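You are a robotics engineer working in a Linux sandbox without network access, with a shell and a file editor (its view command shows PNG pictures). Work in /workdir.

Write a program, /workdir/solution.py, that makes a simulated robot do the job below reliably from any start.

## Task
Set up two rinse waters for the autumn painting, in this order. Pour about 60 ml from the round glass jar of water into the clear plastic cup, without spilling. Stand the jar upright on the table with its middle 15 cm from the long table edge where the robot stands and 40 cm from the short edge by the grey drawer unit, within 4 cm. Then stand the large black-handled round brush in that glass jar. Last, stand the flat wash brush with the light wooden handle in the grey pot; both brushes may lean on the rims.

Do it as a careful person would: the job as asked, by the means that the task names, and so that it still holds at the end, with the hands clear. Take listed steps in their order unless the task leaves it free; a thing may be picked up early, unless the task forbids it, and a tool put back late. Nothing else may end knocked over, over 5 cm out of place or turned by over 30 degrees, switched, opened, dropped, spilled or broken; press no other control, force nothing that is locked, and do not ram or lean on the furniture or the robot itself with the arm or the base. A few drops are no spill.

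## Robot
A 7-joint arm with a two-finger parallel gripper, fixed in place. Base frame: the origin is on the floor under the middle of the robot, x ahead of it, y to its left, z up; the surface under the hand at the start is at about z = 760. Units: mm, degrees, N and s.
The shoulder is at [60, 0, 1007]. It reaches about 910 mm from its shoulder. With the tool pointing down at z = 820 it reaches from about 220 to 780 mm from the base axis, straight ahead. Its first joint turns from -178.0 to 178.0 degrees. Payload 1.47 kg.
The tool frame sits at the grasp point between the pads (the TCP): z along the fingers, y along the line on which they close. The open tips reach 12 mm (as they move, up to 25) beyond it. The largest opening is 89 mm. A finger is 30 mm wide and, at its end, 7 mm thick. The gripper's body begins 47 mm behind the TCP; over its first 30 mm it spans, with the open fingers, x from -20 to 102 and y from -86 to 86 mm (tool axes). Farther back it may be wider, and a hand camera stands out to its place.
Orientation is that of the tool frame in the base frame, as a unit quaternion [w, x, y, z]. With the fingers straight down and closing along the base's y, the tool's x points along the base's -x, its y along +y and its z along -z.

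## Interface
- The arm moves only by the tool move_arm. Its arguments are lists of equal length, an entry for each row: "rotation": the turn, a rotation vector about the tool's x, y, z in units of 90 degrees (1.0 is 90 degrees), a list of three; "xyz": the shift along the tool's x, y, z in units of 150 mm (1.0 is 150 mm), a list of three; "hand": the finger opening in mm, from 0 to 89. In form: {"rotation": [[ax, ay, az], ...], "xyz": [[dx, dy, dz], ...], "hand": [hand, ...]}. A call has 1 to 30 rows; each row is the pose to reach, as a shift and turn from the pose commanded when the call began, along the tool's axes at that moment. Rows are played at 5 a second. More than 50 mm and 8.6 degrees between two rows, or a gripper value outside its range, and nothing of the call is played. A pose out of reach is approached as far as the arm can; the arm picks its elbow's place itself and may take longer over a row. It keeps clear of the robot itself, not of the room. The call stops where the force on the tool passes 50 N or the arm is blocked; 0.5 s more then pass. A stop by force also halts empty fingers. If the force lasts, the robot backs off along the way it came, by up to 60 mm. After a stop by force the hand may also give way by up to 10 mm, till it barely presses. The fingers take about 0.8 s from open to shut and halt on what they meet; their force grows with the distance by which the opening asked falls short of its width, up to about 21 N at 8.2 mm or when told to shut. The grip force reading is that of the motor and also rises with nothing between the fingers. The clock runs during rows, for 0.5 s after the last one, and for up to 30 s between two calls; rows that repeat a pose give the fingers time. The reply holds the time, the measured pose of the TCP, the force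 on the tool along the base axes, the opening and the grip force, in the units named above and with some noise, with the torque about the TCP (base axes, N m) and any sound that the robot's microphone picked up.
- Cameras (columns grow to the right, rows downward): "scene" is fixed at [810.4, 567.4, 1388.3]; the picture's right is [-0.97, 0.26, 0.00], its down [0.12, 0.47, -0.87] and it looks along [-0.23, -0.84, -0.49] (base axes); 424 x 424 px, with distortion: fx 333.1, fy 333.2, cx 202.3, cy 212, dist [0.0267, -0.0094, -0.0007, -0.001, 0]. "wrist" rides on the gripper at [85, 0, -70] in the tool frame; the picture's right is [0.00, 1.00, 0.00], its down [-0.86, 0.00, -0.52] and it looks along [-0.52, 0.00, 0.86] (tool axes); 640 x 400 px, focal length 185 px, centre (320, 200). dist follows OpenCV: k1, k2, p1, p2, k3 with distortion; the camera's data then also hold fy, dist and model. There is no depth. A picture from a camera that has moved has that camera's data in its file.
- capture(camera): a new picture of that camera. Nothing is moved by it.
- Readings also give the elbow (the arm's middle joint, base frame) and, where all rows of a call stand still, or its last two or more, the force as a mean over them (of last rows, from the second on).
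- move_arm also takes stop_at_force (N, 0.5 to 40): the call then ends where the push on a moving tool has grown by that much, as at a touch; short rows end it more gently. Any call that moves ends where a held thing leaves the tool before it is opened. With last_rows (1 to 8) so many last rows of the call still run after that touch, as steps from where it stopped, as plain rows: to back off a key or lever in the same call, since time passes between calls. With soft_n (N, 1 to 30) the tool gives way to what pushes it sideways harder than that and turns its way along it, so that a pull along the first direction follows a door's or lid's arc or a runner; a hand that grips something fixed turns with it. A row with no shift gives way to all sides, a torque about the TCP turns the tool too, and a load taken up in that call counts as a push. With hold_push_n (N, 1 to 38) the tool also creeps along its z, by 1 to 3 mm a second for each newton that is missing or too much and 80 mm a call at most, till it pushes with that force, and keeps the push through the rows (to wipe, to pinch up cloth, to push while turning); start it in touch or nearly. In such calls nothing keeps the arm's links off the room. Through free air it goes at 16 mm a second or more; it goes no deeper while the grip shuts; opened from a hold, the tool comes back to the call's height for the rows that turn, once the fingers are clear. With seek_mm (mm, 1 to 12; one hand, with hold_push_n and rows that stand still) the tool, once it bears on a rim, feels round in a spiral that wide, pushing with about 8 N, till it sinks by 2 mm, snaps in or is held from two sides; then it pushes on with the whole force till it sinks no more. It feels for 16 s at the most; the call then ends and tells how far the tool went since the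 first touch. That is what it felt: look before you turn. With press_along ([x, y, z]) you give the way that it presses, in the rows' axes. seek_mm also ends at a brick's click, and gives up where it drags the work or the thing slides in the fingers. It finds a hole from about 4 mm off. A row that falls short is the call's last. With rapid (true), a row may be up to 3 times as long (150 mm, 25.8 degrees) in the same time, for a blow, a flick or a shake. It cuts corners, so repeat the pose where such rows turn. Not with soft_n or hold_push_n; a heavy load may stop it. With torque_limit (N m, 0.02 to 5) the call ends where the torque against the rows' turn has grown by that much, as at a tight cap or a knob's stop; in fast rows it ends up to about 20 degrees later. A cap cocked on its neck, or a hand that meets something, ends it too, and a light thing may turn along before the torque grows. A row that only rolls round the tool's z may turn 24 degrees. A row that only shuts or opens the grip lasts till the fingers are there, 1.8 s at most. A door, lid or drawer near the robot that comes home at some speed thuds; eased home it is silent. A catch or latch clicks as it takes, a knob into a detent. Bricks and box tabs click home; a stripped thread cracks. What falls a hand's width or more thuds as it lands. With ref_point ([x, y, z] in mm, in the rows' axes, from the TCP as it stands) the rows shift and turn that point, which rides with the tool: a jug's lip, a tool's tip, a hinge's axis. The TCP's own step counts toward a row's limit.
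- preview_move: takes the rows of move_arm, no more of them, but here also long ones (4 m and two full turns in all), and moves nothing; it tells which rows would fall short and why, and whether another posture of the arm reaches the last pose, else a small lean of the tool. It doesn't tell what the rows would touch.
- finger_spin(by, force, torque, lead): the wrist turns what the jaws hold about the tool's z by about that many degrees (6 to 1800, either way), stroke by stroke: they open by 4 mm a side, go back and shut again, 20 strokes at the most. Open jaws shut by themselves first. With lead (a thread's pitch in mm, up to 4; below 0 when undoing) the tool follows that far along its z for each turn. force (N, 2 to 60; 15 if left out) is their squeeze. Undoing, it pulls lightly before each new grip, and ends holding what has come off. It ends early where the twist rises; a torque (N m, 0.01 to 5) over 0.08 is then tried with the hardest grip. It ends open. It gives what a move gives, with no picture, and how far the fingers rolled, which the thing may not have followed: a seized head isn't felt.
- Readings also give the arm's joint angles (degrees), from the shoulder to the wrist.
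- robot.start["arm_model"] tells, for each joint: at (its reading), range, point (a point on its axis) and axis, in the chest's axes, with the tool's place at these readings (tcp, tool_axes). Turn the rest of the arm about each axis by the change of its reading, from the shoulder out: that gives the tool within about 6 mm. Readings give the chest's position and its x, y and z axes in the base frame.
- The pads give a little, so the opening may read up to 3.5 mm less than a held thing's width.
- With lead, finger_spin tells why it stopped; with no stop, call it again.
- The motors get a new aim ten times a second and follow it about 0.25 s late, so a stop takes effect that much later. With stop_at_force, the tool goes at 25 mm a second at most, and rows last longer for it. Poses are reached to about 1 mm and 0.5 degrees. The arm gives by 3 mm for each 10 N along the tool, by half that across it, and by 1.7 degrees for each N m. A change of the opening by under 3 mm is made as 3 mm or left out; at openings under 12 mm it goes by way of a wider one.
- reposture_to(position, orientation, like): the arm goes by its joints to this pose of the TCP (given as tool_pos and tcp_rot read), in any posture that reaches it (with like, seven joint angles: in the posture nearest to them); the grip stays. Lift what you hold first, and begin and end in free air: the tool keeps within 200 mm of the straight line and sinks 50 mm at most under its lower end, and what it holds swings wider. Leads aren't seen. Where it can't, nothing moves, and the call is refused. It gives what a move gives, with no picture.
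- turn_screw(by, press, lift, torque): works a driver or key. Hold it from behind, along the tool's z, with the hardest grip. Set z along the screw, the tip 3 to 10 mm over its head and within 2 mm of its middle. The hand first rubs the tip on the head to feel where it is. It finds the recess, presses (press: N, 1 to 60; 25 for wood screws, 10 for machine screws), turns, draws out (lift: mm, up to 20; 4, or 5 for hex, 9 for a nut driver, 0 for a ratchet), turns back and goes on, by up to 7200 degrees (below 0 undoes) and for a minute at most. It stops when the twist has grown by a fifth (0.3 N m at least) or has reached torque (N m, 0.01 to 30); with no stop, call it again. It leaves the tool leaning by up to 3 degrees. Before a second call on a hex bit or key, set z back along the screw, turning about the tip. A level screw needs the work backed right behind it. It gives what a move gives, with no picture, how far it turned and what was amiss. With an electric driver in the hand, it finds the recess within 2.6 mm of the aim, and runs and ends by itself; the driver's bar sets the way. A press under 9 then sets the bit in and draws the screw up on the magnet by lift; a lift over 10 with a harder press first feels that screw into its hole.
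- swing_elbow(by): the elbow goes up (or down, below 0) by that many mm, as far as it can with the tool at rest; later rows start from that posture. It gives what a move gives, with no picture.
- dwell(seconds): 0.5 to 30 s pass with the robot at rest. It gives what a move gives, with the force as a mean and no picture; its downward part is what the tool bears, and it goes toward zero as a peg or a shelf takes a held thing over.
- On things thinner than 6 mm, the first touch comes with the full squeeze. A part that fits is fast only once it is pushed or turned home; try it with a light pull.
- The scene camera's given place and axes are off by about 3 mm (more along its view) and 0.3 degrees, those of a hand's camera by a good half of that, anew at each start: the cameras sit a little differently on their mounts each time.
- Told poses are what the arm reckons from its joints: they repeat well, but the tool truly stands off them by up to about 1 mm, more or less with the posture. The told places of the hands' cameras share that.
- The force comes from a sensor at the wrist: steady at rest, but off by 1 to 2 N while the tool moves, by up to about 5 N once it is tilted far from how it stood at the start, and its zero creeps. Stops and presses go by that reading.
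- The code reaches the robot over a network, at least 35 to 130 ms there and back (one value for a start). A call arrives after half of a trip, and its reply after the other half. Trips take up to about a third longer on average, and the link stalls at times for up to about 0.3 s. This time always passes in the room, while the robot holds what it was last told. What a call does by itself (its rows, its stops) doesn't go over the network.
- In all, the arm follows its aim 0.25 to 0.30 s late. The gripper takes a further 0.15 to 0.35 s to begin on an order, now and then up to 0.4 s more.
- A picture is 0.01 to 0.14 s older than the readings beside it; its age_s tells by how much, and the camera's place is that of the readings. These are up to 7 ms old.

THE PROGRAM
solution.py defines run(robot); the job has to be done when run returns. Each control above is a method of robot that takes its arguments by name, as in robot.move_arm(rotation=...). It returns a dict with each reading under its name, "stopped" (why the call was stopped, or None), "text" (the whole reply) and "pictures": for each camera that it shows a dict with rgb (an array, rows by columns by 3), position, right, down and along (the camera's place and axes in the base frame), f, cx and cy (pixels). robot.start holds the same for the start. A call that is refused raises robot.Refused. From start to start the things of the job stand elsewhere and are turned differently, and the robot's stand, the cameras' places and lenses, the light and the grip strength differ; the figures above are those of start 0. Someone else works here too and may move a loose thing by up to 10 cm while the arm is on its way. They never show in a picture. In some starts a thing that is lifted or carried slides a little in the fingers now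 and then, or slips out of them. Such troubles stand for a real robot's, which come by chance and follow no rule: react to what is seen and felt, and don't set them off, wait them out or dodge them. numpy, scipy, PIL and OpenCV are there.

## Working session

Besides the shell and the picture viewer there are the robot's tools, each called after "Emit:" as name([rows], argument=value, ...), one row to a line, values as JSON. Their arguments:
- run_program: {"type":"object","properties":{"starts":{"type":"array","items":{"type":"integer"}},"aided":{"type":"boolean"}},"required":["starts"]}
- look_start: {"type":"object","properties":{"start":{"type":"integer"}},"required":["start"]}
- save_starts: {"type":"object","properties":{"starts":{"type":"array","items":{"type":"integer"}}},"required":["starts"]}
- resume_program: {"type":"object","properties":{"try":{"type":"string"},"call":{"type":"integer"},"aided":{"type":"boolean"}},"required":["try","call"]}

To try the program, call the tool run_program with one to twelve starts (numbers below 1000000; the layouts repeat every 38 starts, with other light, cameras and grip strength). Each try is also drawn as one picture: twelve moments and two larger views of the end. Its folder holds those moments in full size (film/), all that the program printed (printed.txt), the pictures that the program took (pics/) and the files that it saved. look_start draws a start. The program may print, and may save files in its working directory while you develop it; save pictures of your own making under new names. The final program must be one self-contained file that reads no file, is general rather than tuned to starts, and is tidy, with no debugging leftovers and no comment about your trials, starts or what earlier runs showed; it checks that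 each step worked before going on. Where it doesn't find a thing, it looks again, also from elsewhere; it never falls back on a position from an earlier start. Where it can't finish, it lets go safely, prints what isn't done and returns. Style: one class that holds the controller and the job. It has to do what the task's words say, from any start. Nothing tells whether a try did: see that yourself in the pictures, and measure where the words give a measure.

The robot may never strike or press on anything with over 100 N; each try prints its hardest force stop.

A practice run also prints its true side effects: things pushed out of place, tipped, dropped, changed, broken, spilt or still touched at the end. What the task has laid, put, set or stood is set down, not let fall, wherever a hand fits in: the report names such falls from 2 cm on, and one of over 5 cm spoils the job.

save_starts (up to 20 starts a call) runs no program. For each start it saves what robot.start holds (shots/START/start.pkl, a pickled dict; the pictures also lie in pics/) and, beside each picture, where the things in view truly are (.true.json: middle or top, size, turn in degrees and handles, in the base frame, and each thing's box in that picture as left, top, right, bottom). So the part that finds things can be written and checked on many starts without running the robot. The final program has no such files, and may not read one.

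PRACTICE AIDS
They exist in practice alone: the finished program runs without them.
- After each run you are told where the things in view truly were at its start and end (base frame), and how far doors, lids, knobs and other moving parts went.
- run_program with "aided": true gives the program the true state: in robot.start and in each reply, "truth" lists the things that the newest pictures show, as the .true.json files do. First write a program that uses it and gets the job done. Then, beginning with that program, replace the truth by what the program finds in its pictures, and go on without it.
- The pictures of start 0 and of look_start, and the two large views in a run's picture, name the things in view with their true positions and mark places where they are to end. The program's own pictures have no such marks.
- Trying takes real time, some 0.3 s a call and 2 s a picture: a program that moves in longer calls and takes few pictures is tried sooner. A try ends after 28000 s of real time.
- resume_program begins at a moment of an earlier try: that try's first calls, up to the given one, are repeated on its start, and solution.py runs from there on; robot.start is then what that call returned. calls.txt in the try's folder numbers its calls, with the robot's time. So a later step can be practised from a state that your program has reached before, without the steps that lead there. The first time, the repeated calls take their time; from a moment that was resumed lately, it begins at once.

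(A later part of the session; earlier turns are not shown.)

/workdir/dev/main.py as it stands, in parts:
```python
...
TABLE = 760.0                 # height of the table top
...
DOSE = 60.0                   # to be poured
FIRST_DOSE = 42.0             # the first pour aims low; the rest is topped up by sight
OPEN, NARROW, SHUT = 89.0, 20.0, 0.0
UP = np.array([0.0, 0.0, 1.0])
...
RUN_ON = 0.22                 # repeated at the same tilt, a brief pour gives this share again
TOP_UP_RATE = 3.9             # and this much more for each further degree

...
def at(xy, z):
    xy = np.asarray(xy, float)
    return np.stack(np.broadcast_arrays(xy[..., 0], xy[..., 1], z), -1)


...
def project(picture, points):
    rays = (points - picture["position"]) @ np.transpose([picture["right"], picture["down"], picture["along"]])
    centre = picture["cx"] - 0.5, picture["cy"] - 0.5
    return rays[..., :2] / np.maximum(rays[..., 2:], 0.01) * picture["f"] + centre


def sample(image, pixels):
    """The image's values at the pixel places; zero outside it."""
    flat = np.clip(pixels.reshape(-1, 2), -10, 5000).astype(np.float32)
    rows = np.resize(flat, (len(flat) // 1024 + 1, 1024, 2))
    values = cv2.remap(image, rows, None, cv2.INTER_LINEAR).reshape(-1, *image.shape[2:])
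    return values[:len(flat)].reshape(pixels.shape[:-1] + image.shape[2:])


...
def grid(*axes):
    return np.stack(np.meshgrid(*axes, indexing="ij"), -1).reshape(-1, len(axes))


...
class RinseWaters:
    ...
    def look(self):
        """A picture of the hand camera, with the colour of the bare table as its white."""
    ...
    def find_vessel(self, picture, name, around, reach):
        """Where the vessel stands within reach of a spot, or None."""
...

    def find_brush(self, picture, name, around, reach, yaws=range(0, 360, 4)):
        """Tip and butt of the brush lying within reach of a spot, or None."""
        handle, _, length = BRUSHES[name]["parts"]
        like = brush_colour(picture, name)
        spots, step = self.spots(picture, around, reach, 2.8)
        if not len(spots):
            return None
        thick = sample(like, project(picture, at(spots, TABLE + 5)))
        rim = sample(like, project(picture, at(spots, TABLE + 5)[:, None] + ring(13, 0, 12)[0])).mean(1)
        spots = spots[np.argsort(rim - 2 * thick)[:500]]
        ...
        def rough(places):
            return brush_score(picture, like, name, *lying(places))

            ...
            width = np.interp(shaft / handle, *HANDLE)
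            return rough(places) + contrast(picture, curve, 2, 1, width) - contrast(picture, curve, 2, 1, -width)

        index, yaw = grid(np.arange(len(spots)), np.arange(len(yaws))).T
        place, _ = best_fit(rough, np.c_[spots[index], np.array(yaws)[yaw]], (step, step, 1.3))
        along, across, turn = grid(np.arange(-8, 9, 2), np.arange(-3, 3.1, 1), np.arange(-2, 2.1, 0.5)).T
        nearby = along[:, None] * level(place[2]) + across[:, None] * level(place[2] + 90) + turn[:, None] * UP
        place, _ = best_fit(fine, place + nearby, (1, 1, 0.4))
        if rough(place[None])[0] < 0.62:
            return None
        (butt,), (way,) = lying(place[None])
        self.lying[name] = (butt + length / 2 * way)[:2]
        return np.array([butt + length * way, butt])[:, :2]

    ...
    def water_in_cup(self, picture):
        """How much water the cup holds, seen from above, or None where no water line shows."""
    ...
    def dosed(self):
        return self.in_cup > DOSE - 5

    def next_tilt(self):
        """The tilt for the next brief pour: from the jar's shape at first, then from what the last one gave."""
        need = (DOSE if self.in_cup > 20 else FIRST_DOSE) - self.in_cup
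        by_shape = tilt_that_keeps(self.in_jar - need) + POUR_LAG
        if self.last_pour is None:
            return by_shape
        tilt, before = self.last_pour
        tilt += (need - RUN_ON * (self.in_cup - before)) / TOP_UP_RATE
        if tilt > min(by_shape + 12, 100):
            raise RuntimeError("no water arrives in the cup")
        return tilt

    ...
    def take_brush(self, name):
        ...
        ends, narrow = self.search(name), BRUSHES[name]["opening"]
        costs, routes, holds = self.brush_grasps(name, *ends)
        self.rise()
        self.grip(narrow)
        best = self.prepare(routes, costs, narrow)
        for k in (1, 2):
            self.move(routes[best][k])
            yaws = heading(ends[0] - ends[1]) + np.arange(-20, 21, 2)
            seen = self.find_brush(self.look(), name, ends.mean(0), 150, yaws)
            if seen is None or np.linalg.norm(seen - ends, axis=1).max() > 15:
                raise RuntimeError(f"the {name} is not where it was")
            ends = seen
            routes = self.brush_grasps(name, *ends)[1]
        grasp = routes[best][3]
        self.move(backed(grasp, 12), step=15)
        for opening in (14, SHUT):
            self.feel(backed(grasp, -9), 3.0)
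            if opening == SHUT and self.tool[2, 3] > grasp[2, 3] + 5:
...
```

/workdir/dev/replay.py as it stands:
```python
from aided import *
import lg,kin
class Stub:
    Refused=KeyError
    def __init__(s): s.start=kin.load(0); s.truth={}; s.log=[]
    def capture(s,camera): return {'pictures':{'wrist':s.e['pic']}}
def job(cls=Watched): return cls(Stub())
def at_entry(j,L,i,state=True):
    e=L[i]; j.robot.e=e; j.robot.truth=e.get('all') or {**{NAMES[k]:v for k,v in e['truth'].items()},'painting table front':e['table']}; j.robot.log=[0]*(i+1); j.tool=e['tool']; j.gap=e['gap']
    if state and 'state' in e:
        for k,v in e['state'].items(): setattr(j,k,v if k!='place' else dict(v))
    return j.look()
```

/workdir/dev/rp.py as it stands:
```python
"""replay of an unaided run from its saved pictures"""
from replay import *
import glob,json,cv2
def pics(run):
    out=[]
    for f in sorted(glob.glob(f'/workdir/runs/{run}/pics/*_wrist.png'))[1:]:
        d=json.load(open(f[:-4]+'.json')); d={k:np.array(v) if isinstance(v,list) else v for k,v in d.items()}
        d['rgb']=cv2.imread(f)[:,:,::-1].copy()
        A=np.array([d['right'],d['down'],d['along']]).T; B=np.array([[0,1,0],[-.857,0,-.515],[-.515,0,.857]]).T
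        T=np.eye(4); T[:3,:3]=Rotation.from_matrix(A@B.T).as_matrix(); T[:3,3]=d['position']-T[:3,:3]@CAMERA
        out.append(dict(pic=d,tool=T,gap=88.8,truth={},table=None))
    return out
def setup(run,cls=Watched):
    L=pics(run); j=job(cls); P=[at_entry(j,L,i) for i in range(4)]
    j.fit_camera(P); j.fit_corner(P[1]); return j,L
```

```bash
cd /workdir/dev; cp main.py main_022.py; python3 - <<'EOF'
s=open('main.py').read()
def rep(a,b):
    global s
    assert s.count(a)==1,(a,s.count(a))
    s=s.replace(a,b)
rep('''    def find_brush(self, picture, name, around, reach, yaws=range(0, 360, 4)):
''','''    def find_brush(self, picture, name, around, reach, yaws=range(0, 360, 4), least=0.62):
''')
rep('''        if rough(place[None])[0] < 0.62:
''','''        if rough(place[None])[0] < least:
''')
rep('''            seen = self.find_brush(self.look(), name, ends.mean(0), 150, yaws)
''','''            seen = self.find_brush(self.look(), name, ends.mean(0), 150, yaws, 0.45)
''')
rep('''FIRST_DOSE = 42.0             # the first pour aims low; the rest is topped up by sight
''','''FIRST_DOSE = 35.0             # the first pour aims low; the rest is topped up by sight
LEAST_POUR = 10.0             # less than this only trickles, and would run down the jar's wall
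''')
rep('''TOP_UP_RATE = 3.9 ''','''TOP_UP_RATE = 4.4 ''')
rep('''        return self.in_cup > DOSE - 5
''','''        return self.in_cup > DOSE - 6
''')
rep('''        need = (DOSE if self.in_cup > 20 else FIRST_DOSE) - self.in_cup
''','''        need = max((DOSE if self.in_cup > 20 else FIRST_DOSE) - self.in_cup, LEAST_POUR)
''')
open('main.py','w').write(s)
EOF
diff main.py main_022.py; cat t24.py; cat t26.py; ls /workdir /workdir/runs 2>/dev/null | head -80
```

```text
15,16c15
< FIRST_DOSE = 35.0             # the first pour aims low; the rest is topped up by sight
< LEAST_POUR = 10.0             # less than this only trickles, and would run down the jar's wall
---
> FIRST_DOSE = 42.0             # the first pour aims low; the rest is topped up by sight
33c32
< TOP_UP_RATE = 4.4             # and this much more for each further degree
---
> TOP_UP_RATE = 3.9             # and this much more for each further degree
683c682
<     def find_brush(self, picture, name, around, reach, yaws=range(0, 360, 4), least=0.62):
---
>     def find_brush(self, picture, name, around, reach, yaws=range(0, 360, 4)):
713c712
<         if rough(place[None])[0] < least:
---
>         if rough(place[None])[0] < 0.62:
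1035c1034
<         return self.in_cup > DOSE - 6
---
>         return self.in_cup > DOSE - 5
1039c1038
<         need = max((DOSE if self.in_cup > 20 else FIRST_DOSE) - self.in_cup, LEAST_POUR)
---
>         need = (DOSE if self.in_cup > 20 else FIRST_DOSE) - self.in_cup
1128c1127
<             seen = self.find_brush(self.look(), name, ends.mean(0), 150, yaws, 0.45)
---
>             seen = self.find_brush(self.look(), name, ends.mean(0), 150, yaws)
from rp import *
j,L=setup('022_start99280')
for i in range(19,40):
    L[i]['gap']=88.8 if (i-19)%3==0 else 17
    p=at_entry(j,L,i)
    if (i-19)%3==0: ends=j.find_brush(p,'round brush',np.array([470,-4.]),200); print(ends.ravel())
    else:
        yaws = heading(ends[0] - ends[1]) + np.arange(-20, 21, 2)
        s=j.find_brush(p,'round brush',ends.mean(0),150,yaws); print(None if s is None else (s-ends).ravel(),'%.2f'%FITS[-1])
        if s is not None: ends=s
from rp import *
cups={'020_start7641':(297,130),'020_start7992':(244,-142),'020_start8339':(397,128),'020_start8454':(348,177),'020_start8684':(336,-30),
'022_start76061':(248,-101),'022_start99280':(382,-65),'022_start122499':(295,150),'022_start145718':(366,185),'022_start192160':(398,-139),'022_start215379':(379,-113),'022_start238600':(335,77),'022_start261819':(341,81),'022_start285009':(351,-147)}
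for run,c in cups.items():
    j,L=setup(run,RinseWaters); out=[]
    for i in range(8,24):
        e=L[i]; p=e['pic']
        if np.linalg.norm(p['position'][:2]-c)<50 and p['position'][2]<1120:
            e['gap']=85; p=at_entry(j,L,i); j.place['cup']=np.array(c,float); s=j.find_vessel(p,'cup',j.place['cup'],10)
            if s is None: continue
            j.place['cup']=s; w=j.water_in_cup(p); out.append((i,None if w is None else round(float(w))))
    print(run,out,flush=True)
/workdir:
dev
m.png
m2.png
m_scene.png
m_wrist.png
pics
runs
shots
solution.py
start0

/workdir/runs:
003_start0
004_start0
005_start21
006_start21
007_start135
007_start173
007_start21
007_start211
007_start59
007_start97
008_start5
009_start0
009_start1
009_start2
009_start7
010_start0
010_start10
010_start2
010_start21
010_start30
010_start34
011_start0
011_start30
011_start7
012_start0
012_start30
012_start34
013_start13
013_start2
013_start30
013_start34
013_start7
014_start22
014_start31
014_start35
015_start0
015_start31
016_start0
016_start11
016_start22
016_start27
016_start31
017_start0
017_start31
017_start34
018_start1003
018_start20016
018_start300019
018_start4025
019_start1142
019_start2058
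019_start3050
020_start7641
020_start7756
020_start7874
020_start7992
020_start8108
020_start8224
020_start8339
020_start8454
020_start8569
020_start8684
021_start8454
022_start122499
022_start145718
022_start168939
022_start192160
```

```bash
cd /workdir/dev; sed -i 's/# less than this only trickles, and would run down the jar.s wall/# a smaller top-up is no more than a trickle/' main.py; sed -i "s/ends.mean(0),150,yaws);/ends.mean(0),150,yaws,0.45);/" t24.py; time python3 t24.py; cp main.py ../solution.py; python3 - <<'EOF'
# fresh start numbers for layouts not yet run unaided
lay=[0,1,2,5,6,7,10,11,13,21,22,27,30,31,34,35,24]
used=[7641,7756,7874,7992,8108,8224,8339,8454,8569,8684,76061,99280,122499,145718,168939,192160,215379,238600,261819,285009,308233,331464]
print(sorted(u%38 for u in used))
print([38*(10000+611*i)+l for i,l in enumerate(lay)])
EOF
```

```text
cam [ 1.  -0.1 -1.1] 0.70; round #19 True 0.97; [ 483.2  112.1  452.5 -120.9]
round #20 True 0.88; [1.  4.6 0.4 4.7] 2.54
round #21 True 0.78; [ 0.6 -3.2 -0.3 -3.1] 1.87
round #22 True 0.96; [ 484.3  112.8  453.5 -120.1]
round #23 True 0.87; [ 0.4  1.  -0.8  1.1] 2.52
round #24 True 0.74; [ 0.2  2.5 -0.1  2.6] 1.91
round #25 True 0.96; [ 484.4  111.2  453.8 -121.8]
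round #26 True 0.88; [-0.9  2.6 -1.   2.6] 2.54
round #27 True 0.69; [1.5 4.4 0.5 4.6] 1.95
round #28 True 0.93; [ 483.5  112.3  452.1 -120.6]
round #29 True 0.88; [0.2 1.1 0.4 1.1] 2.54
round #30 True 0.74; [1.4 3.7 0.6 3.9] 1.95
round #31 True 0.91; [ 483.2  111.8  451.6 -121. ]
round #32 True 0.88; [1.3 1.6 0.6 1.7] 2.51
round #33 True 0.70; [1.  5.2 1.  5.2] 1.95
round #34 True 0.97; [ 483.8  111.8  452.  -121. ]
round #35 True 0.87; [0.1 1.8 0.4 1.8] 2.53
round #36 True 0.74; [1.4 3.7 1.2 3.7] 1.92
round #37 True 0.95; [ 483.2  112.6  451.8 -120.3]
round #38 True 0.88; [0.9 3.3 0.9 3.3] 2.55
round #39 True 0.74; [0.8 1.1 0.6 1.1] 1.97
[3, 4, 8, 9, 12, 14, 15, 16, 17, 18, 19, 20, 23, 24, 25, 26, 28, 29, 32, 33, 36, 37]
[380000, 403219, 426438, 449659, 472878, 496097, 519318, 542537, 565757, 588983, 612202, 635425, 658646, 681865, 705086, 728305, 751512]
real	0m13.123s
user	0m12.971s
sys	0m0.420s
```

Emit:
run_program(starts=[99280,380000,403219,426438,449659,472878,496097,519318,542537,565757,588983,612202])

```text
start 99280: the program ran to its end; ended at 213 s after 106 calls; force stops 0; side effects: none; picture: runs/023_start99280/film.png
truly, at the start (base frame, mm): glass water jar middle [709.0, -230.0, 808.0], turned 55.0 degrees; clear plastic cup middle [382.0, -65.0, 808.0], turned 13.0 degrees; painting table front top [325.0, 180.0, 760.0], turned -90.0 degrees; large round brush middle [517.0, 25.0, 766.0], turned 82.0 degrees; flat wash brush middle [580.0, -550.0, 766.0], turned 86.0 degrees; grey brush pot middle [343.0, -570.0, 820.0], turned -148.0 degrees; autumn painting middle [648.0, 297.0, 898.0], turned -90.0 degrees; easel frame middle [654.0, 284.0, 887.0], turned to 33.2 degrees (shut 33.0, open 60.0); grey drawing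 board middle [678.0, 351.0, 908.0], turned -90.0 degrees; easel top clamp middle [806.0, 282.0, 1006.0], slid to -0.0 (shut 0.0, open 85.0)
truly, at the end (base frame, mm): glass water jar middle [339.0, -313.0, 808.0], turned -85.0 degrees; clear plastic cup middle [382.0, -65.0, 808.0], turned 13.0 degrees; painting table front top [325.0, 180.0, 760.0], turned -90.0 degrees; large round brush middle [312.0, -329.0, 866.0], turned 30.0 degrees; flat wash brush middle [363.0, -570.0, 854.0], turned 1.0 degrees; grey brush pot middle [343.0, -570.0, 820.0], turned -148.0 degrees; rigger brush middle [490.0, -550.0, 763.0], turned 88.0 degrees; fine round brush middle [535.0, -550.0, 763.0], turned 93.0 degrees
truly, parts that move: easel frame turns from 33 (shut) to 60 (open) degrees: 33.2 at the start, 33.2 to 33.2 on the way, 33.2 at the end; easel top clamp slides from 0 (shut) to 85 (open) mm: -0 at the start, -0 to -0 on the way, -0 at the end; water spray bottle trigger turns from 0 (shut) to 20 (open) degrees: -0 at the start, -0 to -0 on the way, -0 at the end; easel prop turns from 0 (shut) to -30 (open) degrees: 0.2 at the start, 0.2 to 0.2 on the way, 0.2 at the end; dial turns from 0 (shut) to 355 (open) degrees: 0 at the start, 0 to 0 on the way, 0 at the end
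Done, with about 59 ml in the cup.

start 380000: the program ran to its end; ended at 372 s after 187 calls; force stops 0; side effects: none; picture: runs/023_start380000/film.png
truly, at the start (base frame, mm): glass water jar middle [943.0, 16.0, 808.0], turned 151.0 degrees; clear plastic cup middle [377.0, -277.0, 808.0], turned -123.0 degrees; painting table front top [325.0, 80.0, 760.0], turned -90.0 degrees; large round brush middle [517.0, -75.0, 766.0], turned 82.0 degrees; flat wash brush middle [580.0, -650.0, 766.0], turned 86.0 degrees; grey brush pot middle [328.0, -712.0, 820.0], turned 7.0 degrees; colour swatch panel middle [520.0, -440.0, 762.0], turned -93.0 degrees
truly, at the end (base frame, mm): glass water jar middle [341.0, -413.0, 808.0], turned 173.0 degrees; clear plastic cup middle [377.0, -277.0, 808.0], turned -123.0 degrees; painting table front top [325.0, 80.0, 760.0], turned -90.0 degrees; large round brush middle [326.0, -441.0, 866.0], turned 61.0 degrees; flat wash brush middle [347.0, -718.0, 854.0], turned -17.0 degrees; grey brush pot middle [328.0, -712.0, 820.0], turned 7.0 degrees; rigger brush middle [490.0, -650.0, 763.0], turned 88.0 degrees; fine round brush middle [535.0, -650.0, 763.0], turned 93.0 degrees
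truly, parts that move: easel top clamp slides from 0 (shut) to 85 (open) mm: -0 at the start, -0 to -0 on the way, -0 at the end; easel frame turns from 33 (shut) to 60 (open) degrees: 33.2 at the start, 33.2 to 33.2 on the way, 33.2 at the end; easel prop turns from 0 (shut) to -30 (open) degrees: 0.2 at the start, 0.2 to 0.2 on the way, 0.2 at the end; water spray bottle trigger turns from 0 (shut) to 20 (open) degrees: -0 at the start, -0 to -0 on the way, -0 at the end; dial turns from 0 (shut) to 355 (open) degrees: 0 at the start, 0 to 0 on the way, 0 at the end
Setback: the jar slid too far in the fingers
Setback: the jar slid too far in the fingers
Setback: the round brush is not where it was
Done, with about 58 ml in the cup.

start 403219: the program ran to its end; ended at 214 s after 107 calls; force stops 0; side effects: none; picture: runs/023_start403219/film.png
truly, at the start (base frame, mm): glass water jar middle [787.0, -150.0, 808.0], turned -8.0 degrees; clear plastic cup middle [268.0, -50.0, 808.0], turned 116.0 degrees; painting table front top [325.0, 230.0, 760.0], turned -90.0 degrees; large round brush middle [517.0, 75.0, 766.0], turned 82.0 degrees; flat wash brush middle [448.0, -417.0, 766.0], turned -89.0 degrees; grey brush pot middle [285.0, -416.0, 820.0], turned 102.0 degrees
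truly, at the end (base frame, mm): glass water jar middle [336.0, -259.0, 808.0], turned -101.0 degrees; clear plastic cup middle [268.0, -50.0, 808.0], turned 116.0 degrees; painting table front top [325.0, 230.0, 760.0], turned -90.0 degrees; large round brush middle [315.0, -282.0, 866.0], turned 46.0 degrees; flat wash brush middle [271.0, -432.0, 854.0], turned -135.0 degrees; grey brush pot middle [284.0, -417.0, 820.0], turned 101.0 degrees
truly, parts that move: water spray bottle trigger turns from 0 (shut) to 20 (open) degrees: -0 at the start, -0 to -0 on the way, -0 at the end; dial turns from 0 (shut) to 355 (open) degrees: 0 at the start, 0 to 0 on the way, 0 at the end; easel frame turns from 33 (shut) to 60 (open) degrees: 33.2 at the start, 33.2 to 33.2 on the way, 33.2 at the end; easel top clamp slides from 0 (shut) to 85 (open) mm: -0 at the start, -0 to -0 on the way, -0 at the end; easel prop turns from 0 (shut) to -30 (open) degrees: 0.2 at the start, 0.2 to 0.2 on the way, 0.2 at the end
Done, with about 61 ml in the cup.

start 426438: the program ran to its end; ended at 270 s after 127 calls; force stops 0; side effects: none; picture: runs/023_start426438/film.png
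truly, at the start (base frame, mm): glass water jar middle [764.0, -199.0, 808.0], turned 20.0 degrees; clear plastic cup middle [474.0, 86.0, 808.0], turned 140.0 degrees; painting table front top [375.0, 180.0, 760.0], turned -90.0 degrees; large round brush middle [567.0, 25.0, 766.0], turned 82.0 degrees; flat wash brush middle [648.0, -551.0, 766.0], turned 104.0 degrees; grey brush pot middle [306.0, -446.0, 820.0], turned -104.0 degrees
truly, at the end (base frame, mm): glass water jar middle [391.0, -310.0, 808.0], turned -69.0 degrees; clear plastic cup middle [474.0, 86.0, 808.0], turned 140.0 degrees; painting table front top [375.0, 180.0, 760.0], turned -90.0 degrees; large round brush middle [376.0, -337.0, 865.0], turned 60.0 degrees; flat wash brush middle [289.0, -457.0, 854.0], turned -150.0 degrees; grey brush pot middle [306.0, -446.0, 820.0], turned -104.0 degrees
truly, parts that move: water spray bottle trigger turns from 0 (shut) to 20 (open) degrees: -0 at the start, -0 to -0 on the way, -0 at the end; easel frame turns from 33 (shut) to 60 (open) degrees: 33.2 at the start, 33.2 to 33.2 on the way, 33.2 at the end; easel prop turns from 0 (shut) to -30 (open) degrees: 0.2 at the start, 0.2 to 0.2 on the way, 0.2 at the end; dial turns from 0 (shut) to 355 (open) degrees: 0 at the start, 0 to 0 on the way, 0 at the end
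Setback: the jar left the fingers
Done, with about 61 ml in the cup.

start 449659: the program ran to its end; ended at 215 s after 105 calls; force stops 0; side effects: none; picture: runs/023_start449659/film.png
truly, at the start (base frame, mm): glass water jar middle [903.0, -209.0, 808.0], turned 34.0 degrees; clear plastic cup middle [356.0, 127.0, 808.0], turned -164.0 degrees; painting table front top [325.0, 180.0, 760.0], turned -90.0 degrees; large round brush middle [517.0, 25.0, 766.0], turned 82.0 degrees; flat wash brush middle [580.0, -550.0, 766.0], turned 86.0 degrees; grey brush pot middle [338.0, -617.0, 820.0], turned 163.0 degrees
truly, at the end (base frame, mm): glass water jar middle [338.0, -310.0, 808.0], turned 108.0 degrees; clear plastic cup middle [356.0, 127.0, 808.0], turned -164.0 degrees; painting table front top [325.0, 180.0, 760.0], turned -90.0 degrees; large round brush middle [316.0, -332.0, 866.0], turned 47.0 degrees; flat wash brush middle [358.0, -617.0, 854.0], turned -1.0 degrees; grey brush pot middle [338.0, -617.0, 820.0], turned 163.0 degrees; rigger brush middle [490.0, -550.0, 763.0], turned 88.0 degrees; fine round brush middle [535.0, -550.0, 763.0], turned 93.0 degrees
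truly, parts that move: water spray bottle trigger turns from 0 (shut) to 20 (open) degrees: -0 at the start, -0 to -0 on the way, -0 at the end; dial turns from 0 (shut) to 355 (open) degrees: 0 at the start, 0 to 0 on the way, 0 at the end; easel frame turns from 33 (shut) to 60 (open) degrees: 33.2 at the start, 33.2 to 33.2 on the way, 33.2 at the end
Done, with about 59 ml in the cup.

start 472878: the program ran to its end; ended at 231 s after 117 calls; force stops 0; side effects: none; picture: runs/023_start472878/film.png
truly, at the start (base frame, mm): glass water jar middle [906.0, 79.0, 808.0], turned 134.0 degrees; clear plastic cup middle [254.0, 140.0, 808.0], turned -4.0 degrees; painting table front top [325.0, 480.0, 760.0], turned -90.0 degrees; large round brush middle [517.0, 325.0, 766.0], turned 82.0 degrees; flat wash brush middle [585.0, -321.0, 766.0], turned 80.0 degrees; grey brush pot middle [356.0, -293.0, 820.0], turned -161.0 degrees
truly, at the end (base frame, mm): glass water jar middle [343.0, -9.0, 808.0], turned -153.0 degrees; clear plastic cup middle [254.0, 140.0, 808.0], turned -4.0 degrees; painting table front top [325.0, 480.0, 760.0], turned -90.0 degrees; large round brush middle [326.0, -36.0, 866.0], turned 59.0 degrees; flat wash brush middle [365.0, -277.0, 854.0], turned 60.0 degrees; grey brush pot middle [354.0, -293.0, 820.0], turned -159.0 degrees; rigger brush middle [490.0, -250.0, 763.0], turned 88.0 degrees; fine round brush middle [535.0, -250.0, 763.0], turned 93.0 degrees
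truly, parts that move: water spray bottle trigger turns from 0 (shut) to 20 (open) degrees: -0 at the start, -0 to -0 on the way, -0 at the end; easel frame turns from 33 (shut) to 60 (open) degrees: 33.2 at the start, 33.2 to 33.2 on the way, 33.2 at the end; easel top clamp slides from 0 (shut) to 85 (open) mm: -0 at the start, -0 to -0 on the way, -0 at the end; dial turns from 0 (shut) to 355 (open) degrees: 0 at the start, 0 to 0 on the way, 0 at the end
Setback: the jar slid too far in the fingers
Done, with about 57 ml in the cup.

start 496097: the program ran to its end; ended at 217 s after 106 calls; force stops 0; side effects: none; picture: runs/023_start496097/film.png
truly, at the start (base frame, mm): glass water jar middle [777.0, 65.0, 808.0], turned -116.0 degrees; clear plastic cup middle [330.0, 197.0, 808.0], turned -44.0 degrees; painting table front top [375.0, 430.0, 760.0], turned -90.0 degrees; large round brush middle [567.0, 275.0, 766.0], turned 82.0 degrees; flat wash brush middle [631.0, -363.0, 766.0], turned -87.0 degrees; grey brush pot middle [458.0, -196.0, 820.0], turned -84.0 degrees
truly, at the end (base frame, mm): glass water jar middle [389.0, -59.0, 808.0], turned -58.0 degrees; clear plastic cup middle [330.0, 197.0, 808.0], turned -44.0 degrees; painting table front top [375.0, 430.0, 760.0], turned -90.0 degrees; large round brush middle [374.0, -86.0, 866.0], turned 61.0 degrees; flat wash brush middle [468.0, -171.0, 859.0], turned -105.0 degrees; grey brush pot middle [458.0, -196.0, 820.0], turned -84.0 degrees; rigger brush middle [540.0, -300.0, 763.0], turned 88.0 degrees; colour swatch panel middle [570.0, -90.0, 762.0], turned -93.0 degrees; fine round brush middle [585.0, -300.0, 763.0], turned 93.0 degrees
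truly, parts that move: water spray bottle trigger turns from 0 (shut) to 20 (open) degrees: -0 at the start, -0 to -0 on the way, -0 at the end; easel frame turns from 33 (shut) to 60 (open) degrees: 33.2 at the start, 33.2 to 33.2 on the way, 33.2 at the end; dial turns from 0 (shut) to 355 (open) degrees: 0 at the start, 0 to 0 on the way, 0 at the end
Done, with about 62 ml in the cup.

start 519318: the program ran to its end; ended at 239 s after 108 calls; force stops 0; side effects: none; picture: runs/023_start519318/film.png
truly, at the start (base frame, mm): glass water jar middle [958.0, -8.0, 808.0], turned -129.0 degrees; clear plastic cup middle [318.0, 10.0, 808.0], turned 72.0 degrees; painting table front top [325.0, 180.0, 760.0], turned -90.0 degrees; large round brush middle [517.0, 25.0, 766.0], turned 82.0 degrees; flat wash brush middle [580.0, -550.0, 766.0], turned 86.0 degrees; grey brush pot middle [366.0, -608.0, 820.0], turned 11.0 degrees
truly, at the end (base frame, mm): glass water jar middle [339.0, -306.0, 808.0], turned -68.0 degrees; clear plastic cup middle [318.0, 10.0, 808.0], turned 72.0 degrees; painting table front top [325.0, 180.0, 760.0], turned -90.0 degrees; large round brush middle [316.0, -328.0, 866.0], turned 46.0 degrees; flat wash brush middle [386.0, -609.0, 854.0], turned -1.0 degrees; grey brush pot middle [366.0, -608.0, 820.0], turned 11.0 degrees; rigger brush middle [490.0, -550.0, 763.0], turned 88.0 degrees; fine round brush middle [535.0, -550.0, 763.0], turned 93.0 degrees
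truly, parts that move: easel top clamp slides from 0 (shut) to 85 (open) mm: -0 at the start, -0 to -0 on the way, -0 at the end; easel frame turns from 33 (shut) to 60 (open) degrees: 33.2 at the start, 33.2 to 33.2 on the way, 33.2 at the end; easel prop turns from 0 (shut) to -30 (open) degrees: 0.2 at the start, 0.2 to 0.2 on the way, 0.2 at the end; water spray bottle trigger turns from 0 (shut) to 20 (open) degrees: -0 at the start, -0 to -0 on the way, -0 at the end; dial turns from 0 (shut) to 355 (open) degrees: 0 at the start, 0 to 0 on the way, 0 at the end
Setback: the arm took another posture than planned
Done, with about 59 ml in the cup.

start 542537: the program ran to its end; ended at 219 s after 106 calls; force stops 0; side effects: none; picture: runs/023_start542537/film.png
truly, at the start (base frame, mm): glass water jar middle [915.0, -173.0, 808.0], turned 130.0 degrees; clear plastic cup middle [295.0, 102.0, 808.0], turned -99.0 degrees; painting table front top [325.0, 230.0, 760.0], turned -90.0 degrees; large round brush middle [517.0, 75.0, 766.0], turned 82.0 degrees; flat wash brush middle [597.0, -476.0, 766.0], turned -89.0 degrees; grey brush pot middle [271.0, -529.0, 820.0], turned 37.0 degrees; rigger brush middle [490.0, -500.0, 763.0], turned 88.0 degrees
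truly, at the end (base frame, mm): glass water jar middle [340.0, -261.0, 808.0], turned -155.0 degrees; clear plastic cup middle [295.0, 102.0, 808.0], turned -99.0 degrees; painting table front top [325.0, 230.0, 760.0], turned -90.0 degrees; large round brush middle [319.0, -284.0, 865.0], turned 45.0 degrees; flat wash brush middle [298.0, -530.0, 860.0], turned -179.0 degrees; grey brush pot middle [271.0, -529.0, 820.0], turned 37.0 degrees
truly, parts that move: easel top clamp slides from 0 (shut) to 85 (open) mm: -0 at the start, -0 to -0 on the way, -0 at the end; easel frame turns from 33 (shut) to 60 (open) degrees: 33.2 at the start, 33.2 to 33.2 on the way, 33.2 at the end; water spray bottle trigger turns from 0 (shut) to 20 (open) degrees: -0 at the start, -0 to -0 on the way, -0 at the end; dial turns from 0 (shut) to 355 (open) degrees: 0 at the start, 0 to 0 on the way, 0 at the end
Done, with about 62 ml in the cup.

start 565757: the program ran to its end; ended at 214 s after 111 calls; force stops 0; side effects: none; picture: runs/023_start565757/film.png
truly, at the start (base frame, mm): glass water jar middle [940.0, -112.0, 808.0], turned 38.0 degrees; clear plastic cup middle [389.0, -190.0, 808.0], turned -2.0 degrees; painting table front top [325.0, 180.0, 760.0], turned -90.0 degrees; large round brush middle [517.0, 25.0, 766.0], turned 82.0 degrees; flat wash brush middle [447.0, -696.0, 766.0], turned -1.0 degrees; grey brush pot middle [242.0, -613.0, 820.0], turned -80.0 degrees
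truly, at the end (base frame, mm): glass water jar middle [338.0, -317.0, 808.0], turned 89.0 degrees; clear plastic cup middle [389.0, -190.0, 808.0], turned -2.0 degrees; painting table front top [325.0, 180.0, 760.0], turned -90.0 degrees; large round brush middle [312.0, -334.0, 866.0], turned 31.0 degrees; flat wash brush middle [228.0, -638.0, 861.0], turned 60.0 degrees; grey brush pot middle [242.0, -613.0, 820.0], turned -80.0 degrees
truly, parts that move: easel top clamp slides from 0 (shut) to 85 (open) mm: -0 at the start, -0 to -0 on the way, -0 at the end; water spray bottle trigger turns from 0 (shut) to 20 (open) degrees: -0 at the start, -0 to -0 on the way, -0 at the end; easel frame turns from 33 (shut) to 60 (open) degrees: 33.2 at the start, 33.2 to 33.2 on the way, 33.2 at the end
Setback: the jar slid too far in the fingers
Done, with about 63 ml in the cup.

start 588983: the program ran to its end; ended at 225 s after 105 calls; force stops 0; side effects: none; picture: runs/023_start588983/film.png
truly, at the start (base frame, mm): glass water jar middle [746.0, -211.0, 808.0], turned -21.0 degrees; clear plastic cup middle [392.0, -125.0, 808.0], turned -127.0 degrees; painting table front top [325.0, 180.0, 760.0], turned -90.0 degrees; large round brush middle [517.0, 25.0, 766.0], turned 82.0 degrees; flat wash brush middle [580.0, -550.0, 766.0], turned 86.0 degrees; grey brush pot middle [333.0, -539.0, 820.0], turned 106.0 degrees; autumn painting middle [648.0, 297.0, 898.0], turned -90.0 degrees; easel frame middle [654.0, 284.0, 887.0], turned to 33.2 degrees (shut 33.0, open 60.0)
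truly, at the end (base frame, mm): glass water jar middle [341.0, -311.0, 808.0], turned -163.0 degrees; clear plastic cup middle [392.0, -125.0, 808.0], turned -127.0 degrees; painting table front top [325.0, 180.0, 760.0], turned -90.0 degrees; large round brush middle [318.0, -332.0, 865.0], turned 45.0 degrees; flat wash brush middle [353.0, -537.0, 854.0], turned 15.0 degrees; grey brush pot middle [333.0, -539.0, 820.0], turned 106.0 degrees; rigger brush middle [490.0, -550.0, 763.0], turned 88.0 degrees; fine round brush middle [535.0, -550.0, 763.0], turned 93.0 degrees
truly, parts that move: easel frame turns from 33 (shut) to 60 (open) degrees: 33.2 at the start, 33.2 to 33.2 on the way, 33.2 at the end; water spray bottle trigger turns from 0 (shut) to 20 (open) degrees: -0 at the start, -0 to -0 on the way, -0 at the end; easel top clamp slides from 0 (shut) to 85 (open) mm: -0 at the start, -0 to -0 on the way, -0 at the end; dial turns from 0 (shut) to 355 (open) degrees: 0 at the start, 0 to 0 on the way, 0 at the end
Done, with about 59 ml in the cup.

start 612202: the program ran to its end; ended at 227 s after 106 calls; force stops 0; side effects: none; picture: runs/023_start612202/film.png
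truly, at the start (base frame, mm): glass water jar middle [887.0, -157.0, 808.0], turned 130.0 degrees; clear plastic cup middle [341.0, 143.0, 808.0], turned 109.0 degrees; painting table front top [325.0, 230.0, 760.0], turned -90.0 degrees; large round brush middle [517.0, 75.0, 766.0], turned 82.0 degrees; flat wash brush middle [581.0, -538.0, 766.0], turned -81.0 degrees; grey brush pot middle [342.0, -580.0, 820.0], turned -105.0 degrees
truly, at the end (base frame, mm): glass water jar middle [339.0, -260.0, 808.0], turned -155.0 degrees; clear plastic cup middle [341.0, 143.0, 808.0], turned 109.0 degrees; painting table front top [325.0, 230.0, 760.0], turned -90.0 degrees; large round brush middle [318.0, -283.0, 865.0], turned 46.0 degrees; flat wash brush middle [370.0, -581.0, 859.0], turned -179.0 degrees; grey brush pot middle [343.0, -580.0, 820.0], turned -104.0 degrees; rigger brush middle [490.0, -500.0, 763.0], turned 88.0 degrees; fine round brush middle [535.0, -500.0, 763.0], turned 93.0 degrees
truly, parts that move: water spray bottle trigger turns from 0 (shut) to 20 (open) degrees: -0 at the start, -0 to -0 on the way, -0 at the end; easel frame turns from 33 (shut) to 60 (open) degrees: 33.2 at the start, 33.2 to 33.2 on the way, 33.2 at the end; easel top clamp slides from 0 (shut) to 85 (open) mm: -0 at the start, -0 to -0 on the way, -0 at the end; dial turns from 0 (shut) to 355 (open) degrees: 0 at the start, 0 to 0 on the way, 0 at the end
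Done, with about 59 ml in the cup.
```

View /workdir/runs/023_start426438/film.png

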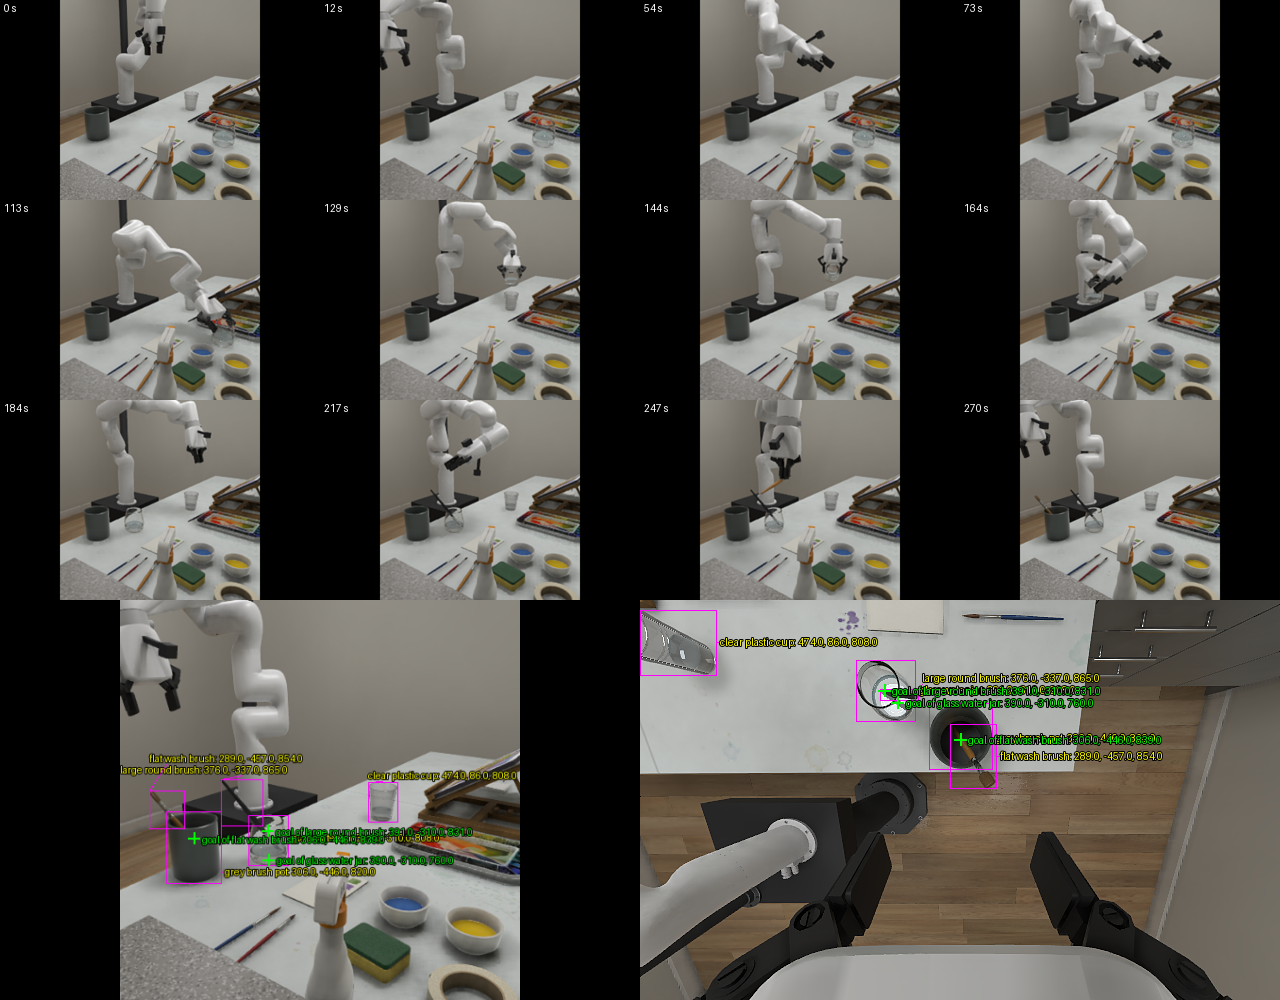

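```bash
cd /workdir; cat dev/t25.py; cat dev/calls.py; ls runs/023_start426438 runs/023_start426438/film; cut -c1-170 runs/023_start426438/calls.txt | sed -n 18,75p
```

```text
from rp import *
import os,sys
cups={'020_start7641':(297,130),'020_start7756':(263,-94),'020_start7874':(414,295),'020_start7992':(244,-142),'020_start8108':(366,65),'020_start8224':(354,230),'020_start8339':(397,128),'020_start8454':(348,177),'020_start8569':(277,79),'020_start8684':(336,-30),
'022_start76061':(248,-101),'022_start99280':(382,-65),'022_start122499':(295,150),'022_start145718':(366,185),'022_start168939':(372,-168),'022_start192160':(398,-139),'022_start215379':(379,-113),'022_start238600':(335,77),'022_start261819':(341,81),'022_start285009':(351,-147)}
ims=[]
for run,c in cups.items():
    L=pics(run); best=None
    for e in L[16:]:
        p=e['pic']; px=project(p,at(c,TABLE)); d=np.linalg.norm(p['position']-at(c,TABLE))
        if 100<px[0]<540 and 60<px[1]<215 and p['position'][2]>1000 and e['tool'][2,2]<-.8 and (best is None or d<best[0]): best=d,p
    if best is None: continue
    g=grid(np.arange(150,-150,-1.),np.arange(150,-150,-1.))
    im=sample(best[1]['rgb'],project(best[1],at(g+c,TABLE))).reshape(300,300,3)[:,:,::-1].copy()
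    cv2.putText(im,run[9:],(5,15),0,.5,(0,0,255),1); ims.append(im)
while len(ims)%5: ims.append(0*ims[0])
cv2.imwrite('/workdir/m.png',np.vstack([np.hstack(ims[k:k+5]) for k in range(0,len(ims),5)]))
import pickle,numpy as np,sys
from main import *
np.set_printoptions(precision=1,suppress=True)
run=sys.argv[1]; rng=[tuple(map(int,a.split('-'))) for a in sys.argv[2:]]
C=pickle.load(open(f'/workdir/runs/{run}/calls.pkl','rb')); print(run)
for n,tag,r,*_ in C:
    if any(a<=n<=b for a,b in rng):
        w,x,y,z=r['tcp_rot']; R=Rotation.from_quat([x,y,z,w]).as_matrix()
        print('  ',n,tag[1:3],'t%.1f'%r['t'],r['tool_pos'],np.round(R[:,2]*57.3),r['finger_gap'],r['grasp_force'],r['contact_force'],(r['stopped'] or '')[:40])
runs/023_start426438:
calls.txt
film
film.png
pics
printed.txt
solution.py

runs/023_start426438/film:
00_0s.png
01_12s.png
02_54s.png
03_73s.png
04_113s.png
05_129s.png
06_144s.png
07_164s.png
08_184s.png
09_217s.png
10_247s.png
11_270s.png
18 62.9 s move_arm
19 63.9 s move_arm
20 65.1 s move_arm
21 66.8 s move_arm
22 67.0 s capture
23 68.9 s move_arm
24 69.9 s move_arm
25 71.3 s move_arm
26 73.2 s move_arm
27 75.0 s move_arm
28 75.0 s capture
29 107.1 s reposture_to
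30 108.7 s move_arm
31 108.8 s capture
32 110.3 s move_arm
33 110.4 s capture
34 112.0 s move_arm
35 112.2 s capture
36 113.1 s move_arm
37 115.0 s move_arm
38 116.2 s move_arm
39 117.5 s move_arm
40 119.2 s move_arm
41 119.3 s capture
42 121.1 s move_arm
43 123.7 s move_arm
44 128.8 s move_arm
45 128.9 s capture
46 133.3 s move_arm
47 133.4 s capture
48 136.0 s move_arm
49 136.1 s capture
50 140.1 s move_arm
51 140.2 s capture
52 144.4 s move_arm
53 144.5 s capture
54 146.4 s move_arm
55 146.6 s capture
56 148.1 s move_arm
57 153.1 s move_arm
58 153.8 s move_arm
59 154.0 s capture
60 157.8 s move_arm
61 159.2 s move_arm
62 164.4 s move_arm
63 164.5 s capture
64 167.5 s move_arm
65 170.5 s move_arm
66 171.8 s move_arm
67 173.4 s move_arm
68 174.7 s move_arm
69 174.8 s capture
70 176.1 s move_arm
71 179.4 s reposture_to
72 179.5 s capture
73 182.2 s move_arm
74 184.0 s move_arm
75 188.6 s move_arm
```

```bash
cd /workdir/dev; cat > t27.py <<'EOF'
from rp import *
import os,sys
cups={'023_start99280':(382,-65),'023_start380000':(377,-277),'023_start403219':(268,-50),'023_start426438':(474,86),'023_start449659':(356,127),'023_start472878':(254,140),'023_start496097':(330,197),'023_start519318':(318,10),'023_start542537':(295,102),'023_start565757':(389,-190),'023_start588983':(392,-125),'023_start612202':(341,143)}
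ims=[]
for run,c in cups.items():
    L=pics(run); best=None
    for e in L[(30 if '380000' in run else 19 if '426438' in run else 16):]:
        p=e['pic']; px=project(p,at(c,TABLE)); d=np.linalg.norm(p['position']-at(c,TABLE))
        if 60<px[0]<580 and 40<px[1]<215 and p['position'][2]>1000 and e['tool'][2,2]<-.8 and (best is None or d<best[0]): best=d,p
    if best is None: print('none',run); continue
    g=grid(np.arange(150,-150,-1.),np.arange(150,-150,-1.))
    im=sample(best[1]['rgb'],project(best[1],at(g+c,TABLE))).reshape(300,300,3)[:,:,::-1].copy()
    cv2.putText(im,run[9:],(5,15),0,.5,(0,0,255),1); ims.append(im)
while len(ims)%4: ims.append(0*ims[0])
cv2.imwrite('/workdir/m.png',np.vstack([np.hstack(ims[k:k+4]) for k in range(0,len(ims),4)]))
for run,c in cups.items():
    j,L=setup(run,RinseWaters); out=[]
    for i in range(8,min(len(L),40)):
        e=L[i]; p=e['pic']
        if np.linalg.norm(p['position'][:2]-c)<50 and p['position'][2]<1120:
            e['gap']=85; p=at_entry(j,L,i); j.place['cup']=np.array(c,float); s=j.find_vessel(p,'cup',j.place['cup'],10)
            if s is None: continue
            j.place['cup']=s; w=j.water_in_cup(p); out.append((i,None if w is None else round(float(w))))
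    print(run,out,flush=True)
EOF
python3 t27.py 2>&1 | tail -14
```

```text
none 023_start449659
023_start99280 [(10, None), (11, None), (12, 40), (13, 59)]
023_start380000 [(10, None), (11, None), (12, 44), (22, 47), (32, 48), (33, 44), (34, 59)]
023_start403219 [(10, None), (11, None), (12, 43), (13, 61)]
023_start426438 [(15, None), (16, None), (18, None), (19, None), (20, 62)]
023_start449659 [(10, None), (11, None), (12, 45), (13, 59)]
023_start472878 [(12, None), (13, None), (14, 45), (15, 59)]
023_start496097 [(10, None), (11, None), (12, 44), (13, 63)]
023_start519318 [(11, None), (12, None), (13, 43), (14, 61)]
023_start542537 [(10, None), (11, None), (12, 46), (13, 63)]
023_start565757 [(12, None), (13, None), (14, 47), (15, 63)]
023_start588983 [(10, 2), (11, 2), (12, 42), (13, 60)]
023_start612202 [(10, None), (11, None), (12, 46), (13, 61)]
```

View /workdir/m.png

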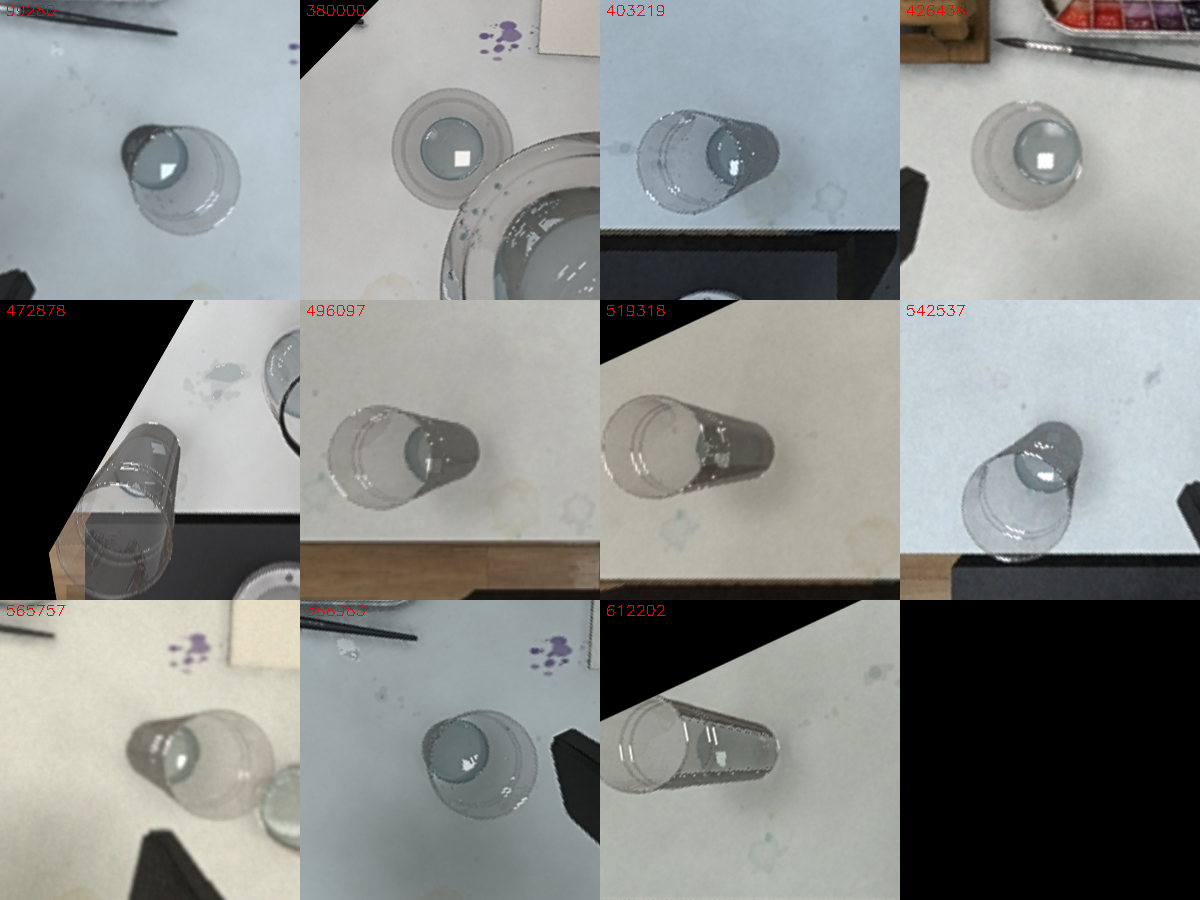

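```bash
cd /workdir/dev; cat rp.py; cat mont.py; cat > t28.py <<'EOF'
from rp import *
j,L=setup('023_start426438')
for i in range(5,23):
    e=L[i]; T=e['tool']; print(i,np.round(T[:3,3]),np.round(np.degrees(np.arcsin(T[2,2])),1), {k:v for k,v in e.items() if k not in('pic','tool')})
EOF
python3 t28.py; python3 mont.py 023_start426438 3 0.66 9 14 15 16 17 18 19 20 21
```

```text
"""replay of an unaided run from its saved pictures"""
from replay import *
import glob,json,cv2
def pics(run):
    out=[]
    for f in sorted(glob.glob(f'/workdir/runs/{run}/pics/*_wrist.png'))[1:]:
        d=json.load(open(f[:-4]+'.json')); d={k:np.array(v) if isinstance(v,list) else v for k,v in d.items()}
        d['rgb']=cv2.imread(f)[:,:,::-1].copy()
        A=np.array([d['right'],d['down'],d['along']]).T; B=np.array([[0,1,0],[-.857,0,-.515],[-.515,0,.857]]).T
        T=np.eye(4); T[:3,:3]=Rotation.from_matrix(A@B.T).as_matrix(); T[:3,3]=d['position']-T[:3,:3]@CAMERA
        out.append(dict(pic=d,tool=T,gap=88.8,truth={},table=None))
    return out
def setup(run,cls=Watched):
    L=pics(run); j=job(cls); P=[at_entry(j,L,i) for i in range(4)]
    j.fit_camera(P); j.fit_corner(P[1]); return j,L
import sys,glob,cv2,numpy as np
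run,cols,sc=sys.argv[1],int(sys.argv[2]),float(sys.argv[3])
F=sorted(glob.glob(f'/workdir/runs/{run}/pics/*_wrist.png'))[1:]
ims=[]
for i in map(int,sys.argv[4:]):
    im=cv2.resize(cv2.imread(F[i]),None,fx=sc,fy=sc,interpolation=cv2.INTER_CUBIC if sc>1 else cv2.INTER_AREA)
    cv2.putText(im,'#%d'%i,(5,20),0,.6,(0,0,255),2); ims.append(im)
while len(ims)%cols: ims.append(0*ims[0])
cv2.imwrite('/workdir/m.png',np.vstack([np.hstack(ims[k:k+cols]) for k in range(0,len(ims),cols)]))
cam [-0.9 -0.6  1. ] 0.71; 5 [ 652. -203.  911.] -28.0 {'gap': 88.8, 'truth': {}, 'table': None}
6 [ 708. -203.  871.] -28.0 {'gap': 88.8, 'truth': {}, 'table': None}
7 [ 759. -200.  839.] -28.4 {'gap': 88.8, 'truth': {}, 'table': None}
8 [ 758. -200.  818.] -27.9 {'gap': 88.8, 'truth': {}, 'table': None}
9 [ 544. -202. 1063.] -48.9 {'gap': 88.8, 'truth': {}, 'table': None}
10 [ 659. -153.  910.] -28.0 {'gap': 88.8, 'truth': {}, 'table': None}
11 [ 711. -178.  871.] -28.0 {'gap': 88.8, 'truth': {}, 'table': None}
12 [ 757. -198.  840.] -28.0 {'gap': 88.8, 'truth': {}, 'table': None}
13 [ 758. -199.  818.] -28.1 {'gap': 88.8, 'truth': {}, 'table': None}
14 [447. 133. 951.] -28.1 {'gap': 88.8, 'truth': {}, 'table': None}
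15 [440. 143. 966.] -79.6 {'gap': 88.8, 'truth': {}, 'table': None}
16 [441. 143. 916.] -79.4 {'gap': 88.8, 'truth': {}, 'table': None}
17 [448. 132. 955.] -30.0 {'gap': 88.8, 'truth': {}, 'table': None}
18 [443. 140. 971.] -82.7 {'gap': 88.8, 'truth': {}, 'table': None}
19 [442. 140. 920.] -83.4 {'gap': 88.8, 'truth': {}, 'table': None}
20 [442. 141. 920.] -83.3 {'gap': 88.8, 'truth': {}, 'table': None}
21 [ 393. -306.  967.] -33.6 {'gap': 88.8, 'truth': {}, 'table': None}
22 [ 422. -255. 1005.] -33.4 {'gap': 88.8, 'truth': {}, 'table': None}
```

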